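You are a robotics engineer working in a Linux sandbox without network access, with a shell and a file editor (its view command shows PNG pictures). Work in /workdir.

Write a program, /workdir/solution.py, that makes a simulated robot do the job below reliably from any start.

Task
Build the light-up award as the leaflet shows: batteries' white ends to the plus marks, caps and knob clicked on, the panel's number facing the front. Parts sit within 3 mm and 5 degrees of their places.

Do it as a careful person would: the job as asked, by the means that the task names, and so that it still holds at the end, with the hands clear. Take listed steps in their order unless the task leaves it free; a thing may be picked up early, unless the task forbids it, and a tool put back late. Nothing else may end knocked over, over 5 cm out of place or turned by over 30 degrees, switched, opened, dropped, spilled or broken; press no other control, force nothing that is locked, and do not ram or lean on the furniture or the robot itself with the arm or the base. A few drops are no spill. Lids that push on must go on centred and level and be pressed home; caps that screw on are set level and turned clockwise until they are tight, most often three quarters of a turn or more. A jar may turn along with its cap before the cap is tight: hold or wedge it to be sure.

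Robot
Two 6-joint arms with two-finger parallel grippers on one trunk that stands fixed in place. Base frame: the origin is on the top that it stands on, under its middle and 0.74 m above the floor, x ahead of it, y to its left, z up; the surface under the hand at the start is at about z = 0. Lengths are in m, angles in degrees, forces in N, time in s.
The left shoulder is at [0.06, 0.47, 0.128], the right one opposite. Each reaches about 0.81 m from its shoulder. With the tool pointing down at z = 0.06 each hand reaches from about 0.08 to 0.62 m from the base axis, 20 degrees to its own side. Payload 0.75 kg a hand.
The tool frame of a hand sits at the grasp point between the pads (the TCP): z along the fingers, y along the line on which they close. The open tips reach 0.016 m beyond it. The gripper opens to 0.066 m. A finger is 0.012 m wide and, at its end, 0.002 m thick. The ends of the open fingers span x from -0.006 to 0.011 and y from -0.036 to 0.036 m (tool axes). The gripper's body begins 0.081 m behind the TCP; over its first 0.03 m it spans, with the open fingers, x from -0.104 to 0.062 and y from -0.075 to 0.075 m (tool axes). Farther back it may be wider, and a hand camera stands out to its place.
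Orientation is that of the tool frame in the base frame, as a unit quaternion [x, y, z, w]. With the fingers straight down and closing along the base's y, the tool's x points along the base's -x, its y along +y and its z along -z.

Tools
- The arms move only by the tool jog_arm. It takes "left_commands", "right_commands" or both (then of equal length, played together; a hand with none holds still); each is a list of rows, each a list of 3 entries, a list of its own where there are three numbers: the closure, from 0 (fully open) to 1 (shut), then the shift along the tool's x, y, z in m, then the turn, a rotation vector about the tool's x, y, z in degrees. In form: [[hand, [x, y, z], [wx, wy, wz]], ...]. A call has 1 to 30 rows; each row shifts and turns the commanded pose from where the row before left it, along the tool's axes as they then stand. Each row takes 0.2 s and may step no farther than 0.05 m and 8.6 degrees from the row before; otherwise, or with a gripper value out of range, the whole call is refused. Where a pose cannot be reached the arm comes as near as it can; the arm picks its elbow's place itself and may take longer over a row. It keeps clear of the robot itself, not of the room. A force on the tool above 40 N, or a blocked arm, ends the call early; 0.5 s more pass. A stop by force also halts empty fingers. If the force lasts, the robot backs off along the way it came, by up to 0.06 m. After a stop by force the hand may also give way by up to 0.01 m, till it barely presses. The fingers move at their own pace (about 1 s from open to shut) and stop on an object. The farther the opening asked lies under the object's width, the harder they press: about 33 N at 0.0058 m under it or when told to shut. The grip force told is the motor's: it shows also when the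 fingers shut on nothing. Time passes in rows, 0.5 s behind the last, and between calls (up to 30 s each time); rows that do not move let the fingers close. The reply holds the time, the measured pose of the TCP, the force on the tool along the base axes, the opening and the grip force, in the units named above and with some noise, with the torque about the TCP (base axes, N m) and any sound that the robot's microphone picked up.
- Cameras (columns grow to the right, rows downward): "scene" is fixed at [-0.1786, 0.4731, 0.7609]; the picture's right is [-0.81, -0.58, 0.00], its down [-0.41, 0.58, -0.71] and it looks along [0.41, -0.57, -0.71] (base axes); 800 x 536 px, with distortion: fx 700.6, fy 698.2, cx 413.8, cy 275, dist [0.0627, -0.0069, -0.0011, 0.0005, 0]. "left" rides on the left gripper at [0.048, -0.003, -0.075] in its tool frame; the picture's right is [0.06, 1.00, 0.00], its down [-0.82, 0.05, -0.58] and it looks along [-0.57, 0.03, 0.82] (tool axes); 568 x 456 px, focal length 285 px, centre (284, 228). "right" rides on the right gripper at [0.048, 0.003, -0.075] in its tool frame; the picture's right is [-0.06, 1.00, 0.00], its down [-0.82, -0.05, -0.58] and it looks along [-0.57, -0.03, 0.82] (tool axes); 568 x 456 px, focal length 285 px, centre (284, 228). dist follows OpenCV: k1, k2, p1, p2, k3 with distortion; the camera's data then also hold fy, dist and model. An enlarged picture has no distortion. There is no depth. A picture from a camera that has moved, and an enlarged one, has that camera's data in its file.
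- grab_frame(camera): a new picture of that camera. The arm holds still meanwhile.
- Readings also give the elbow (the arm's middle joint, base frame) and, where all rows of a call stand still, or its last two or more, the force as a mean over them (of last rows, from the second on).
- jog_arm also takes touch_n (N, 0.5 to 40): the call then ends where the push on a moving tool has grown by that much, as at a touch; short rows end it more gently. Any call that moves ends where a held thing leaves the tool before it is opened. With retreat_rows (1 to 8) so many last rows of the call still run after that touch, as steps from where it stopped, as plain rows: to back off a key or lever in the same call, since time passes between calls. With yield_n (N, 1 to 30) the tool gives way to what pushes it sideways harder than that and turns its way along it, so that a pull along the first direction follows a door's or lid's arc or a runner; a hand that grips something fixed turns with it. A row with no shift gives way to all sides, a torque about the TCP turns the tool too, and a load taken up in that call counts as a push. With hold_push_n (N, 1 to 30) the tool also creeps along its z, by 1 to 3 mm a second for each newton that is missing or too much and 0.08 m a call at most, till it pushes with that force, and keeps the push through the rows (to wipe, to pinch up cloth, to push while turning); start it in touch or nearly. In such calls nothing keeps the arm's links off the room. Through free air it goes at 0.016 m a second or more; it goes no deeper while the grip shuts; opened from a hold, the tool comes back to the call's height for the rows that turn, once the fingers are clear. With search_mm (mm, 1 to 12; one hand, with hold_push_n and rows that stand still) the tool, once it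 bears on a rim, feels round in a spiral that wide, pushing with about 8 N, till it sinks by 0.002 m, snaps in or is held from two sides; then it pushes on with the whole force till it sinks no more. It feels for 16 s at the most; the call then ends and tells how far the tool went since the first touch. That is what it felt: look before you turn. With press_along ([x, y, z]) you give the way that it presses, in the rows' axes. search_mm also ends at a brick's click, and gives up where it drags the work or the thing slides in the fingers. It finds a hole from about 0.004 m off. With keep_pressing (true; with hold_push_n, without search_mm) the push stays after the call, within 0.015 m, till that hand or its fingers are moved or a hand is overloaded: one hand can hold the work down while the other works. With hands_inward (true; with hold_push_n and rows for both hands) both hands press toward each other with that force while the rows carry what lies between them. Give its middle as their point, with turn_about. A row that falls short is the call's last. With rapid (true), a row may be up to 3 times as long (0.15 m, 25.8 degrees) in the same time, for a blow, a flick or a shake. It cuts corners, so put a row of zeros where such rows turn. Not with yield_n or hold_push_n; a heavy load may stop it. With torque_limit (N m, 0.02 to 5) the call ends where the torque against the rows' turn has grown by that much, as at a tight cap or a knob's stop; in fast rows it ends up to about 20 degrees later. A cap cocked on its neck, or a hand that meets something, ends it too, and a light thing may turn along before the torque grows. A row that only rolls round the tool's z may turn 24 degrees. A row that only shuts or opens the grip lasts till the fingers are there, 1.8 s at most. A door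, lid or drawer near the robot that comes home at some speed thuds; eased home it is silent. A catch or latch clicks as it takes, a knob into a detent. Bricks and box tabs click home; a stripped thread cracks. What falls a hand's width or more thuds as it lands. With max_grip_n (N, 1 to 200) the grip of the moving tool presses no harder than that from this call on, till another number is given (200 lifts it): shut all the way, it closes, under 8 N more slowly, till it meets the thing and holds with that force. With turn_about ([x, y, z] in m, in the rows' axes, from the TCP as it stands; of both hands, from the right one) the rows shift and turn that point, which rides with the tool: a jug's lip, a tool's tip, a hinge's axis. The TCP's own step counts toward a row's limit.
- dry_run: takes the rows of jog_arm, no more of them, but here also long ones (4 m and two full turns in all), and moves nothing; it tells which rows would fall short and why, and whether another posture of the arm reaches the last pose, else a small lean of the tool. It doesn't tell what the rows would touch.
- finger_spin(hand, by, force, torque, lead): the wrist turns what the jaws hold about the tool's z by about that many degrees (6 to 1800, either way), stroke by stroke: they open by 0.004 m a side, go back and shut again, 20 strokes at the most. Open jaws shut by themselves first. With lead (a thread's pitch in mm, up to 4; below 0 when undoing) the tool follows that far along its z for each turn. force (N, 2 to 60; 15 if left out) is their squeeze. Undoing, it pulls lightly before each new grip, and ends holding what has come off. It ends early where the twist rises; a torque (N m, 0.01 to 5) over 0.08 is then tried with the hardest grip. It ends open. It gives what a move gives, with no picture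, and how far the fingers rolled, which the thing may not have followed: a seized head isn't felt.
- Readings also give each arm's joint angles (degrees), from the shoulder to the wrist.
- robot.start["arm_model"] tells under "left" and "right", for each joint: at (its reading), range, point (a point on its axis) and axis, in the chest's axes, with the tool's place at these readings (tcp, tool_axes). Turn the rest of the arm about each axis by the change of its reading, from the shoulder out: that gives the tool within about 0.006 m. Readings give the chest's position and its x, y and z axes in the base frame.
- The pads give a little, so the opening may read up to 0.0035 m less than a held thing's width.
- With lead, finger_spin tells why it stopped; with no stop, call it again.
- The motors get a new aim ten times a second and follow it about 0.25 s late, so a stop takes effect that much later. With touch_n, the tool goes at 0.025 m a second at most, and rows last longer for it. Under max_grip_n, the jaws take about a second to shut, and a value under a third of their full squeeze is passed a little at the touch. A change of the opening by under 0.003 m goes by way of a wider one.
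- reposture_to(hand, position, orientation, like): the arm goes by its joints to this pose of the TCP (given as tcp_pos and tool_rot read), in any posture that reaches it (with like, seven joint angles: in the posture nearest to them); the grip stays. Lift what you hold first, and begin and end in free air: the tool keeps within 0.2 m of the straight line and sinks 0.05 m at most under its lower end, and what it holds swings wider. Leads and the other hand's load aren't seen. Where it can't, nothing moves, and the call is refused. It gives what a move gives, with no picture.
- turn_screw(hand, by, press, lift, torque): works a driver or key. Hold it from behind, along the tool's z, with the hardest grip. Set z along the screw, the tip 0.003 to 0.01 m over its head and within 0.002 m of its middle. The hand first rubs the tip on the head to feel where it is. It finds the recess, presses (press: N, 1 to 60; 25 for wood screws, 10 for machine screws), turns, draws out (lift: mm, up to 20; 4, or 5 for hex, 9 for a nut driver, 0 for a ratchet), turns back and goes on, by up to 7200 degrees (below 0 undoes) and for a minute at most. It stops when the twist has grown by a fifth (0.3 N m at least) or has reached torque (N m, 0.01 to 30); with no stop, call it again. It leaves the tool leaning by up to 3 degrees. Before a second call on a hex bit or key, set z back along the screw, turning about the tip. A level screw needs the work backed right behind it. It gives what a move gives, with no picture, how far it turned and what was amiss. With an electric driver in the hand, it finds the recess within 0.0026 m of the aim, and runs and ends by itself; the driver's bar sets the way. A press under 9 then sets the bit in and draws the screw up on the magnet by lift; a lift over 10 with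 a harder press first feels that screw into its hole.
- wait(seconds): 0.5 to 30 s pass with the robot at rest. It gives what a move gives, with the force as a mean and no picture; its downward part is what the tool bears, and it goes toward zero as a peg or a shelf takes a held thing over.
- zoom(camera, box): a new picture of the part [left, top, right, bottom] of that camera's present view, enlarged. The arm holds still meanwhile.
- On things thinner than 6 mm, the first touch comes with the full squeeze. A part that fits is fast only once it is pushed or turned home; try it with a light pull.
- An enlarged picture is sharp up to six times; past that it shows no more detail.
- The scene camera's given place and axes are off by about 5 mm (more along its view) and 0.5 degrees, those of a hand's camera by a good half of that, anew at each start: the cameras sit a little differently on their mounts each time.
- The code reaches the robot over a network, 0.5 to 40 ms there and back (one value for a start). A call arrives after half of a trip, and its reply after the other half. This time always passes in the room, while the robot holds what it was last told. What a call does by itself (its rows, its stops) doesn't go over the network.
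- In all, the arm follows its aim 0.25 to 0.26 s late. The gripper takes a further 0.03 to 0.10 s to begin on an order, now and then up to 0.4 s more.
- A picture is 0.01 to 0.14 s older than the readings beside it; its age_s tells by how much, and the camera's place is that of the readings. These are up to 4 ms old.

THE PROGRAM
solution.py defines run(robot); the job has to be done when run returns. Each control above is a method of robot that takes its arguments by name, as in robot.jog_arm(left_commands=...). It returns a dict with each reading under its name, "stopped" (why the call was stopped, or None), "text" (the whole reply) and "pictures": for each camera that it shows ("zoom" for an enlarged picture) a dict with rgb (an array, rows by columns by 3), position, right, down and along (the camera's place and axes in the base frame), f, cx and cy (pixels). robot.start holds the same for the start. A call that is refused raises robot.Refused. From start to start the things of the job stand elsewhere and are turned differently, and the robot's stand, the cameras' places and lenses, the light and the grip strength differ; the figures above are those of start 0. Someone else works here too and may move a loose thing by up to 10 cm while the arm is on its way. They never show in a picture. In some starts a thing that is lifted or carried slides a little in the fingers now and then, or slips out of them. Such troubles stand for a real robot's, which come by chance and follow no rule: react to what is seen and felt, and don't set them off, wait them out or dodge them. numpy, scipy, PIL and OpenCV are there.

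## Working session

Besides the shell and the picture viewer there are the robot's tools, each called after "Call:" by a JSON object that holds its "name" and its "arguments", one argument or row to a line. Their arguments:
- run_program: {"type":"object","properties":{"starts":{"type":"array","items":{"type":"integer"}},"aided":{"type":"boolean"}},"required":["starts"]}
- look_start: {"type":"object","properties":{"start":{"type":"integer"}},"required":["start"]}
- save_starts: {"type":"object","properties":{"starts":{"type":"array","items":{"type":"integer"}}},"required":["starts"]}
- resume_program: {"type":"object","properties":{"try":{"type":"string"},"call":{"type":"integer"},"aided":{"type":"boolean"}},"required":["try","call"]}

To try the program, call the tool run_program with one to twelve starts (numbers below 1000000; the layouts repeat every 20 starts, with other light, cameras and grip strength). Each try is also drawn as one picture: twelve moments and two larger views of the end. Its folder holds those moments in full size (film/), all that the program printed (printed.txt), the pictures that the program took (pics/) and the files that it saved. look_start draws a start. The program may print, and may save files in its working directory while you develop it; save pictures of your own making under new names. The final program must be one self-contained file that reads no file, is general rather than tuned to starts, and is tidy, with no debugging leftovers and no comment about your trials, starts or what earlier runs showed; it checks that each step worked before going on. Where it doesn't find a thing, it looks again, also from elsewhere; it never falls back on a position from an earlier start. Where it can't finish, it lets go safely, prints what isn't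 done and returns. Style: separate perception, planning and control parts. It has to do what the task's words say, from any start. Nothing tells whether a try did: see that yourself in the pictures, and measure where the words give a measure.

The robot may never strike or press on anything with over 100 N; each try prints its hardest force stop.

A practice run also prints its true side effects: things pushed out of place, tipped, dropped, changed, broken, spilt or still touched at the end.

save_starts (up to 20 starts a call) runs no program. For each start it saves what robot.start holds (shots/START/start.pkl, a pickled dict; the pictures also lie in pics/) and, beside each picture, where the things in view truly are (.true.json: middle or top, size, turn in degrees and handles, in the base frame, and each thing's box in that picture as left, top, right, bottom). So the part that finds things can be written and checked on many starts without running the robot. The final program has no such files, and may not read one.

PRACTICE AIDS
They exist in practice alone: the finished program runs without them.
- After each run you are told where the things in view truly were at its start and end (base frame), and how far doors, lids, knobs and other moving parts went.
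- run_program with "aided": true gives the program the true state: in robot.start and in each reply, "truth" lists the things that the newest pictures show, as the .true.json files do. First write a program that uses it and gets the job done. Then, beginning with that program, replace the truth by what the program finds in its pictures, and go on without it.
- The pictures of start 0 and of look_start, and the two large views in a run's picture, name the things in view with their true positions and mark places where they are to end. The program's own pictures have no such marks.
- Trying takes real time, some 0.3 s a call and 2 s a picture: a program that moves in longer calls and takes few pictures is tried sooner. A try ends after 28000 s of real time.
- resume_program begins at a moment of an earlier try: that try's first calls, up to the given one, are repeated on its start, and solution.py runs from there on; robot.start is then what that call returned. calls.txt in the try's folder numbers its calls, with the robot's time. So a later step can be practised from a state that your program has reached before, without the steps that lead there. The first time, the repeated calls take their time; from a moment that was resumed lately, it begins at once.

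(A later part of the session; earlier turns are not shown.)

Call:
{"name": "run_program", "arguments": {
  "starts": [301,302,303,304,305,306,307,308,309,310,311,312]
}}

```text
start 301: the program ran to its end; ended at 757 s after 460 calls; force stops 0; side effects: none; picture: runs/049_start301/film.png
truly, at the start (base frame, m): led bar middle [0.284, 0.208, 0.023], turned -129.0 degrees; slotted cover middle [0.433, -0.433, 0.032], turned -142.0 degrees; engraved panel middle [0.492, 0.15, 0.082], turned -90.0 degrees; teal battery middle [0.185, 0.113, 0.007], turned -52.0 degrees; teal battery middle [0.18, -0.191, 0.007], turned 64.0 degrees; dome cap middle [0.278, -0.276, 0.022], turned 111.0 degrees; dome cap middle [0.292, -0.34, 0.022], turned -90.0 degrees; dimmer knob middle [0.292, -0.41, 0.023], turned -90.0 degrees; light base middle [0.357, -0.1, 0.038], turned -90.0 degrees; light kit board middle [0.377, -0.1, 0.019], turned -90.0 degrees; light-up award leaflet middle [0.664, -0.113, 0.133], turned -90.0 degrees
truly, at the end (base frame, m): led bar middle [0.375, -0.101, 0.029], turned 90.0 degrees; slotted cover middle [0.357, -0.101, 0.054], turned -90.0 degrees; engraved panel middle [0.375, -0.101, 0.104], turned -90.0 degrees; dome cap middle [0.374, -0.019, 0.058], turned -20.0 degrees; dome cap middle [0.375, -0.181, 0.058], turned -47.0 degrees; dimmer knob middle [0.329, -0.182, 0.06], turned -61.0 degrees
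While fitting the cover, it is no longer where it was seen.
The award is built.

start 302: the program ran to its end; ended at 810 s after 447 calls; force stops 0; side effects: none; picture: runs/049_start302/film.png
truly, at the start (base frame, m): led bar middle [0.298, 0.159, 0.023], turned -42.0 degrees; slotted cover middle [0.329, -0.319, 0.033], turned -147.0 degrees; engraved panel middle [0.392, 0.25, 0.082], turned -90.0 degrees; teal battery middle [0.405, 0.126, 0.022], turned 28.0 degrees; teal battery middle [0.145, -0.113, 0.022], turned 164.0 degrees; dome cap middle [0.192, -0.18, 0.022], turned -90.0 degrees; dome cap middle [0.191, -0.256, 0.022], turned 91.0 degrees; dimmer knob middle [0.192, -0.31, 0.023], turned -90.0 degrees; light base middle [0.257, 0.0, 0.038], turned -90.0 degrees; light kit board middle [0.277, 0.0, 0.019], turned -90.0 degrees; light-up award leaflet middle [0.558, 0.019, 0.133], turned -91.0 degrees
truly, at the end (base frame, m): led bar middle [0.276, 0.0, 0.029], turned -90.0 degrees; slotted cover middle [0.258, 0.001, 0.054], turned -90.0 degrees; engraved panel middle [0.276, 0.001, 0.104], turned -90.0 degrees; teal battery middle [0.24, -0.027, 0.032], turned -90.0 degrees; teal battery middle [0.24, 0.028, 0.032], turned -90.0 degrees; dome cap middle [0.276, 0.082, 0.058], turned 167.0 degrees; dome cap middle [0.276, -0.08, 0.058], turned 137.0 degrees; dimmer knob middle [0.23, -0.08, 0.06], turned -75.0 degrees
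The award is built.

start 303: the program ran to its end; ended at 932 s after 587 calls; force stops 0; side effects: none; picture: runs/049_start303/film.png
truly, at the start (base frame, m): led bar middle [0.365, 0.065, 0.023], turned 83.0 degrees; slotted cover middle [0.338, -0.319, 0.033], turned 30.0 degrees; engraved panel middle [0.392, 0.25, 0.082], turned -90.0 degrees; teal battery middle [0.134, -0.048, 0.022], turned -6.0 degrees; teal battery middle [0.175, 0.259, 0.022], turned 68.0 degrees; dome cap middle [0.174, -0.09, 0.022], turned 68.0 degrees; dome cap middle [0.192, -0.24, 0.022], turned -90.0 degrees; dimmer knob middle [0.192, -0.31, 0.023], turned -90.0 degrees; light base middle [0.257, 0.0, 0.038], turned -90.0 degrees; light kit board middle [0.277, 0.0, 0.019], turned -90.0 degrees; light-up award leaflet middle [0.558, 0.0, 0.133], turned -90.0 degrees
truly, at the end (base frame, m): slotted cover middle [0.259, -0.001, 0.054], turned -90.0 degrees; engraved panel middle [0.277, -0.001, 0.104], turned -90.0 degrees; dome cap middle [0.276, 0.08, 0.058], turned -11.0 degrees; dome cap middle [0.276, -0.082, 0.058], turned -42.0 degrees; dimmer knob middle [0.23, -0.082, 0.06], turned 45.0 degrees
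The award is built.

start 304: the program ran to its end; ended at 847 s after 489 calls; force stops 0; side effects: none; picture: runs/049_start304/film.png
truly, at the start (base frame, m): led bar middle [0.346, -0.079, 0.023], turned 82.0 degrees; slotted cover middle [0.352, -0.323, 0.033], turned 73.0 degrees; engraved panel middle [0.392, 0.25, 0.082], turned -90.0 degrees; teal battery middle [0.473, 0.279, 0.007], turned -70.0 degrees; teal battery middle [0.365, 0.091, 0.022], turned 161.0 degrees; dome cap middle [0.191, -0.141, 0.022], turned -69.0 degrees; dome cap middle [0.201, -0.228, 0.022], turned 51.0 degrees; dimmer knob middle [0.192, -0.31, 0.023], turned -90.0 degrees; light base middle [0.257, 0.0, 0.038], turned -90.0 degrees; light kit board middle [0.277, 0.0, 0.019], turned -90.0 degrees; light-up award leaflet middle [0.563, -0.048, 0.133], turned -92.0 degrees
truly, at the end (base frame, m): led bar middle [0.275, -0.002, 0.029], turned 90.0 degrees; slotted cover middle [0.257, -0.001, 0.054], turned -90.0 degrees; engraved panel middle [0.275, -0.001, 0.104], turned -90.0 degrees; teal battery middle [0.239, 0.027, 0.032], turned -90.0 degrees; dome cap middle [0.275, 0.08, 0.058], turned 127.0 degrees; dome cap middle [0.275, -0.082, 0.058], turned 99.0 degrees; dimmer knob middle [0.229, -0.082, 0.06], turned -75.0 degrees
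While fitting the cover, it is no longer where it was seen.
The award is built.

start 305: the program ran to its end; ended at 786 s after 449 calls; force stops 0; side effects: none; picture: runs/049_start305/film.png
truly, at the start (base frame, m): led bar middle [0.188, 0.309, 0.023], turned 6.0 degrees; slotted cover middle [0.368, -0.271, 0.034], turned 57.0 degrees; engraved panel middle [0.392, 0.25, 0.082], turned -90.0 degrees; teal battery middle [0.212, -0.131, 0.022], turned 162.0 degrees; teal battery middle [0.182, 0.112, 0.022], turned 98.0 degrees; dome cap middle [0.192, -0.18, 0.022], turned -90.0 degrees; dome cap middle [0.204, -0.226, 0.022], turned -99.0 degrees; dimmer knob middle [0.208, -0.263, 0.023], turned 81.0 degrees; light base middle [0.257, 0.0, 0.038], turned -90.0 degrees; light kit board middle [0.277, 0.0, 0.019], turned -90.0 degrees; light-up award leaflet middle [0.572, 0.0, 0.133], turned -90.0 degrees
truly, at the end (base frame, m): led bar middle [0.276, 0.0, 0.029], turned 90.0 degrees; slotted cover middle [0.258, 0.001, 0.054], turned -90.0 degrees; engraved panel middle [0.276, 0.001, 0.104], turned -90.0 degrees; teal battery middle [0.24, 0.028, 0.032], turned -90.0 degrees; teal battery middle [0.24, -0.027, 0.032], turned -89.0 degrees; dome cap middle [0.275, 0.082, 0.058], turned 166.0 degrees; dome cap middle [0.276, -0.08, 0.058], turned -40.0 degrees; dimmer knob middle [0.23, -0.08, 0.06], turned 160.0 degrees
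While fitting the cap, it does not lie quite as it was seen.
The award is built.

start 306: the program ran to its end; ended at 895 s after 522 calls; force stops 0; side effects: none; picture: runs/049_start306/film.png
truly, at the start (base frame, m): led bar middle [0.574, 0.209, 0.007], turned 77.0 degrees; slotted cover middle [0.432, -0.386, 0.034], turned 139.0 degrees; engraved panel middle [0.492, 0.15, 0.082], turned -90.0 degrees; teal battery middle [0.263, -0.087, 0.022], turned 162.0 degrees; teal battery middle [0.397, 0.174, 0.022], turned -139.0 degrees; dome cap middle [0.277, -0.164, 0.022], turned 89.0 degrees; dome cap middle [0.292, -0.34, 0.022], turned -90.0 degrees; dimmer knob middle [0.292, -0.41, 0.023], turned -90.0 degrees; light base middle [0.357, -0.1, 0.038], turned -90.0 degrees; light kit board middle [0.377, -0.1, 0.019], turned -90.0 degrees; light-up award leaflet middle [0.661, -0.088, 0.133], turned -92.0 degrees
truly, at the end (base frame, m): led bar middle [0.377, -0.1, 0.029], turned 90.0 degrees; slotted cover middle [0.358, -0.101, 0.054], turned -90.0 degrees; engraved panel middle [0.375, -0.102, 0.104], turned -90.0 degrees; teal battery middle [0.34, -0.073, 0.032], turned -90.0 degrees; dome cap middle [0.376, -0.019, 0.058], turned -17.0 degrees; dome cap middle [0.376, -0.181, 0.058], turned 165.0 degrees; dimmer knob middle [0.33, -0.181, 0.06], turned -61.0 degrees
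The award is built.

start 307: the program ran to its end; ended at 780 s after 465 calls; force stops 0; side effects: none; picture: runs/049_start307/film.png
truly, at the start (base frame, m): led bar middle [0.343, 0.172, 0.023], turned -96.0 degrees; slotted cover middle [0.31, -0.226, 0.034], turned 89.0 degrees; engraved panel middle [0.392, 0.25, 0.082], turned -90.0 degrees; teal battery middle [0.227, 0.291, 0.022], turned 49.0 degrees; teal battery middle [0.426, 0.131, 0.022], turned -132.0 degrees; dome cap middle [0.193, -0.207, 0.022], turned 105.0 degrees; dome cap middle [0.192, -0.24, 0.022], turned -90.0 degrees; dimmer knob middle [0.192, -0.31, 0.023], turned -90.0 degrees; light base middle [0.257, 0.0, 0.038], turned -90.0 degrees; light kit board middle [0.277, 0.0, 0.019], turned -90.0 degrees; light-up award leaflet middle [0.577, 0.018, 0.133], turned -92.0 degrees
truly, at the end (base frame, m): led bar middle [0.276, 0.0, 0.029], turned 90.0 degrees; slotted cover middle [0.258, 0.0, 0.054], turned -90.0 degrees; engraved panel middle [0.276, 0.0, 0.104], turned -90.0 degrees; teal battery middle [0.239, 0.027, 0.032], turned -90.0 degrees; teal battery middle [0.239, -0.028, 0.032], turned -90.0 degrees; dome cap middle [0.275, 0.08, 0.058], turned -52.0 degrees; dome cap middle [0.275, -0.082, 0.058], turned -42.0 degrees; dimmer knob middle [0.229, -0.082, 0.06], turned -75.0 degrees
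While fitting the battery, it is no longer where it was seen.
The award is built.

start 308: the program ran to its end; ended at 885 s after 553 calls; force stops 0; side effects: none; picture: runs/049_start308/film.png
truly, at the start (base frame, m): led bar middle [0.184, 0.238, 0.007], turned 67.0 degrees; slotted cover middle [0.428, -0.315, 0.033], turned -127.0 degrees; engraved panel middle [0.492, 0.25, 0.082], turned -90.0 degrees; teal battery middle [0.535, 0.143, 0.022], turned 11.0 degrees; teal battery middle [0.231, 0.136, 0.022], turned -164.0 degrees; dome cap middle [0.279, -0.098, 0.022], turned -100.0 degrees; dome cap middle [0.292, -0.24, 0.022], turned -90.0 degrees; dimmer knob middle [0.292, -0.31, 0.023], turned -90.0 degrees; light base middle [0.357, 0.0, 0.038], turned -90.0 degrees; light kit board middle [0.377, 0.0, 0.019], turned -90.0 degrees; light-up award leaflet middle [0.675, 0.038, 0.133], turned -91.0 degrees
truly, at the end (base frame, m): led bar middle [0.374, 0.001, 0.029], turned 90.0 degrees; slotted cover middle [0.356, 0.001, 0.054], turned -90.0 degrees; engraved panel middle [0.373, 0.001, 0.104], turned -90.0 degrees; dome cap middle [0.374, 0.082, 0.058], turned -179.0 degrees; dome cap middle [0.374, -0.08, 0.058], turned 136.0 degrees; dimmer knob middle [0.328, -0.08, 0.06], turned 170.0 degrees
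The award is built.

start 309: the program ran to its end; ended at 773 s after 487 calls; force stops 0; side effects: none; picture: runs/049_start309/film.png
truly, at the start (base frame, m): led bar middle [0.427, 0.41, 0.023], turned 48.0 degrees; slotted cover middle [0.451, -0.119, 0.034], turned 94.0 degrees; engraved panel middle [0.492, 0.35, 0.082], turned -90.0 degrees; teal battery middle [0.22, 0.246, 0.022], turned -14.0 degrees; teal battery middle [0.155, 0.274, 0.007], turned -73.0 degrees; dome cap middle [0.285, -0.034, 0.022], turned -119.0 degrees; dome cap middle [0.304, -0.085, 0.022], turned 82.0 degrees; dimmer knob middle [0.304, -0.22, 0.023], turned 149.0 degrees; light base middle [0.357, 0.1, 0.038], turned -90.0 degrees; light kit board middle [0.377, 0.1, 0.019], turned -90.0 degrees
truly, at the end (base frame, m): led bar middle [0.376, 0.1, 0.029], turned -90.0 degrees; slotted cover middle [0.358, 0.102, 0.054], turned -90.0 degrees; engraved panel middle [0.376, 0.101, 0.104], turned -90.0 degrees; dome cap middle [0.376, 0.182, 0.058], turned 92.0 degrees; dome cap middle [0.376, 0.02, 0.058], turned -169.0 degrees; dimmer knob middle [0.33, 0.02, 0.06], turned 42.0 degrees
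The award is built.

start 310: the program ran to its end; ended at 710 s after 462 calls; force stops 0; side effects: none; picture: runs/049_start310/film.png
truly, at the start (base frame, m): led bar middle [0.422, 0.203, 0.023], turned 113.0 degrees; slotted cover middle [0.465, -0.316, 0.034], turned -91.0 degrees; engraved panel middle [0.492, 0.15, 0.082], turned -90.0 degrees; teal battery middle [0.476, 0.029, 0.022], turned 24.0 degrees; teal battery middle [0.254, -0.141, 0.022], turned -68.0 degrees; dome cap middle [0.279, -0.278, 0.022], turned -172.0 degrees; dome cap middle [0.292, -0.34, 0.022], turned -90.0 degrees; dimmer knob middle [0.292, -0.41, 0.023], turned -90.0 degrees; light base middle [0.357, -0.1, 0.038], turned -90.0 degrees; light kit board middle [0.377, -0.1, 0.019], turned -90.0 degrees; light-up award leaflet middle [0.66, -0.091, 0.133], turned -89.0 degrees
truly, at the end (base frame, m): led bar middle [0.375, -0.1, 0.029], turned 90.0 degrees; slotted cover middle [0.357, -0.1, 0.054], turned -90.0 degrees; engraved panel middle [0.375, -0.1, 0.104], turned -90.0 degrees; teal battery middle [0.339, -0.073, 0.032], turned -90.0 degrees; dome cap middle [0.374, -0.02, 0.058], turned 53.0 degrees; dome cap middle [0.375, -0.182, 0.058], turned -43.0 degrees; dimmer knob middle [0.329, -0.182, 0.06], turned -60.0 degrees
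The award is built.

start 311: the program ran to its end; ended at 715 s after 443 calls; force stops 0; side effects: none; picture: runs/049_start311/film.png
truly, at the start (base frame, m): led bar middle [0.234, 0.174, 0.023], turned -46.0 degrees; slotted cover middle [0.379, -0.443, 0.031], turned 84.0 degrees; engraved panel middle [0.492, 0.15, 0.082], turned -90.0 degrees; teal battery middle [0.517, -0.048, 0.022], turned -40.0 degrees; teal battery middle [0.489, 0.02, 0.022], turned 5.0 degrees; dome cap middle [0.273, -0.202, 0.022], turned -74.0 degrees; dome cap middle [0.284, -0.249, 0.022], turned -62.0 degrees; dimmer knob middle [0.284, -0.365, 0.023], turned 70.0 degrees; light base middle [0.357, -0.1, 0.038], turned -90.0 degrees; light kit board middle [0.377, -0.1, 0.019], turned -90.0 degrees; light-up award leaflet middle [0.667, -0.054, 0.133], turned -87.0 degrees
truly, at the end (base frame, m): led bar middle [0.376, -0.1, 0.029], turned 90.0 degrees; slotted cover middle [0.358, -0.099, 0.054], turned -90.0 degrees; engraved panel middle [0.376, -0.099, 0.104], turned -90.0 degrees; teal battery middle [0.339, -0.127, 0.032], turned -90.0 degrees; teal battery middle [0.339, -0.072, 0.032], turned -90.0 degrees; dome cap middle [0.375, -0.019, 0.058], turned 152.0 degrees; dome cap middle [0.375, -0.181, 0.058], turned -32.0 degrees; dimmer knob middle [0.329, -0.181, 0.06], turned 83.0 degrees
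The award is built.

start 312: the program ran to its end; ended at 1021 s after 682 calls; force stops 0; side effects: none; picture: runs/049_start312/film.png
truly, at the start (base frame, m): led bar middle [0.143, 0.256, 0.007], turned -96.0 degrees; slotted cover middle [0.39, -0.235, 0.032], turned 53.0 degrees; engraved panel middle [0.442, 0.35, 0.082], turned -90.0 degrees; teal battery middle [0.432, 0.122, 0.022], turned -21.0 degrees; teal battery middle [0.396, 0.061, 0.022], turned -149.0 degrees; dome cap middle [0.242, -0.08, 0.022], turned -90.0 degrees; dome cap middle [0.242, -0.14, 0.022], turned -90.0 degrees; dimmer knob middle [0.23, -0.229, 0.023], turned 6.0 degrees; light base middle [0.307, 0.1, 0.038], turned -90.0 degrees; light kit board middle [0.327, 0.1, 0.019], turned -90.0 degrees; light-up award leaflet middle [0.617, 0.068, 0.133], turned -90.0 degrees
truly, at the end (base frame, m): led bar middle [0.324, 0.1, 0.029], turned 90.0 degrees; slotted cover middle [0.306, 0.1, 0.054], turned -90.0 degrees; engraved panel middle [0.324, 0.099, 0.104], turned -90.0 degrees; dome cap middle [0.324, 0.182, 0.058], turned 37.0 degrees; dome cap middle [0.324, 0.02, 0.058], turned 128.0 degrees; dimmer knob middle [0.278, 0.02, 0.06], turned -111.0 degrees
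The award is built.
```

```bash
cd /workdir/dev && ls ../runs/049_start303/pics | head -6; cat > inside.py <<'E'
import sys,glob,json,cv2,numpy as np,re
ims=[]
for r in sorted(glob.glob('/workdir/runs/%s_start*'%sys.argv[1])):
    best=None
    for p in sorted(glob.glob(r+'/pics/*.png')+glob.glob(r+'/pics/*.jpg')):
        if 'scene' in p or 'zoom' in p: continue
        im=cv2.imread(p);f=cv2.GaussianBlur(im,(0,0),1.5).astype(np.float32)+10
        teal=(np.log(f[...,1]/f[...,2])>0.35)&(np.log(f[...,0]/f[...,2])>0.3)
        n,lab,st,c=cv2.connectedComponentsWithStats(teal.astype(np.uint8))
        big=[k for k in range(1,n) if st[k,4]>350 and st[k,4]<9000]
        if len(big)>=2: best=p,im
    if best is None: print(r,'none');continue
    im=best[1].copy();cv2.putText(im,r[-3:]+' '+best[0].split('/')[-1],(5,22),0,0.7,(0,0,255),2);ims.append(cv2.resize(im,None,fx=.75,fy=.75,interpolation=cv2.INTER_AREA))
while len(ims)%4: ims.append(ims[0]*0)
cv2.imwrite('/tmp/m.png',np.vstack([np.hstack(ims[i:i+4]) for i in range(0,len(ims),4)]))
E
python inside.py 049
```

```text
000_left.json
000_left.png
000_right.json
000_right.png
000_scene.json
000_scene.png
```

View /tmp/m.png

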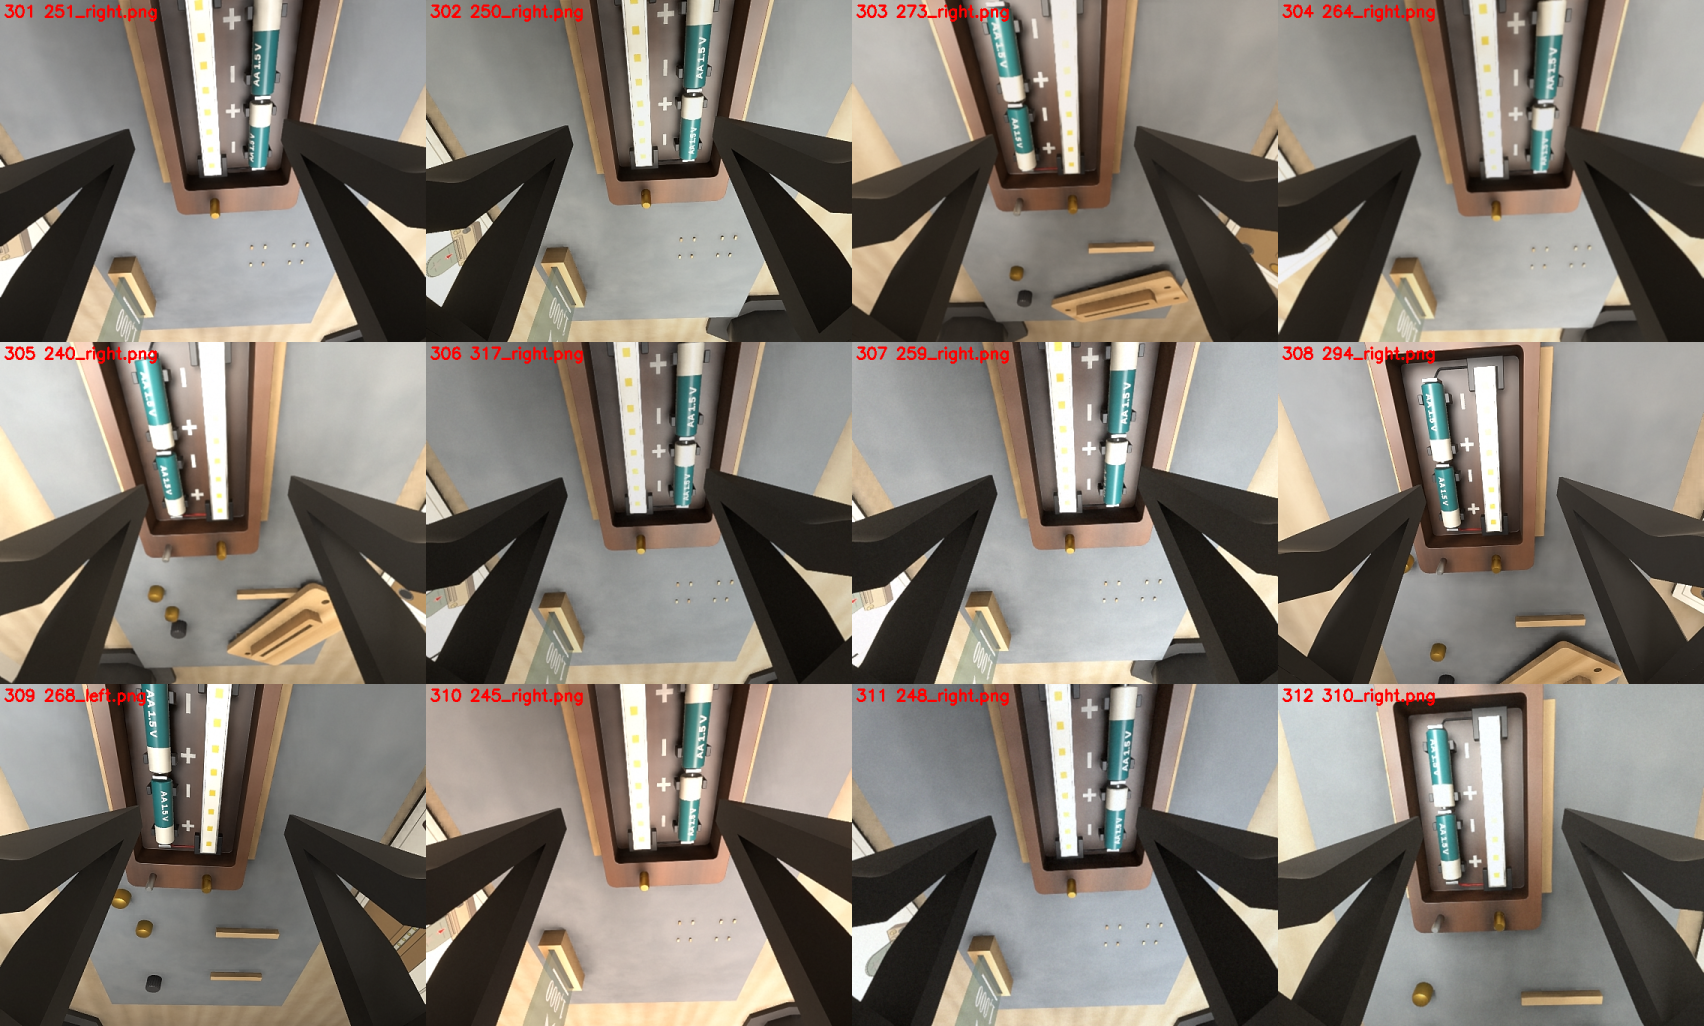

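```bash
cd /workdir/dev && for s in 303 312 308; do echo == $s; ls ../runs/049_start$s/pics | grep png | sed 's/.png//' | awk -F_ '$1>=240{printf "%s%s ",$1,substr($2,1,1)}'; echo; done; python - <<'E'
import glob,cv2,numpy as np
ims=[]
for s,a in ((303,273),(312,310)):
    P=[p for p in sorted(glob.glob('/workdir/runs/049_start%d/pics/*.png'%s)) if int(p.split('/')[-1][:3])>a]
    for p in P:
        im=cv2.resize(cv2.imread(p),(142,114),interpolation=cv2.INTER_AREA);cv2.putText(im,p.split('/')[-1][:3],(2,14),0,0.5,(0,0,255),1);ims.append(im)
    while len(ims)%12: ims.append(ims[0]*0)
cv2.imwrite('/tmp/m.png',np.vstack([np.hstack(ims[i:i+12]) for i in range(0,len(ims),12)]))
E
```

```text
== 303
249z 250l 266l 273r 278z 285z 288z 295z 313r 320z 329z 331z 332l 333z 337z 354z 355l 356z 358z 359l 360z 368z 403z 404l 405z 407z 408l 409z 419z 438z 439l 440z 450z 472l 478z 485z 487z 488r 489z 498z 513r 516z 524z 527z 528r 529z 537z 549r 555z 569z 572z 576z 579z 586z 589z 614z 618z 624z 627z 632z 636z 
== 312
259l 262z 269z 271z 272l 281z 282l 303l 310r 313z 320r 324r 339r 357r 364z 370z 372z 373l 374z 381z 391z 392l 393z 395z 396l 397z 403z 417z 418l 420z 422z 423l 424z 430z 459z 460l 461z 463z 464l 465z 473z 493z 494l 495z 497z 498l 499z 504z 517z 518l 519z 521z 522l 523z 529z 553l 560z 567z 570z 571r 572z 584z 596r 600z 607z 610z 611z 612r 613z 625z 643r 648z 659z 663z 667z 671z 682z 685z 717z 722z 728z 732z 
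== 308
244z 259z 266z 268z 269r 273z 274r 290r 294r 298z 305r 308r 313r 354z 366z 384r 391z 398z 403z 404l 405z 412z 435l 440z 448z 450z 451r 452z 461z 477r 482z 490z 492z 493z 494r 495z 503z 520r 526z 539z 541r 545z 547z 558z 560z 589z 591z 597z 599z 
```

```bash
cd /workdir && md5sum solution.py runs/049_start301/solution.py && wc -l solution.py && ls -la /tmp/m.png && ls runs | tail -15
```

```text
29d61eb2293db7675c9f9c81d407f1ba  solution.py
29d61eb2293db7675c9f9c81d407f1ba  runs/049_start301/solution.py
2470 solution.py
-rw-r--r-- 1 agent agent 3094891 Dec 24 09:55 /tmp/m.png
047_start239
048_start240
048_start253
049_start301
049_start302
049_start303
049_start304
049_start305
049_start306
049_start307
049_start308
049_start309
049_start310
049_start311
049_start312
```

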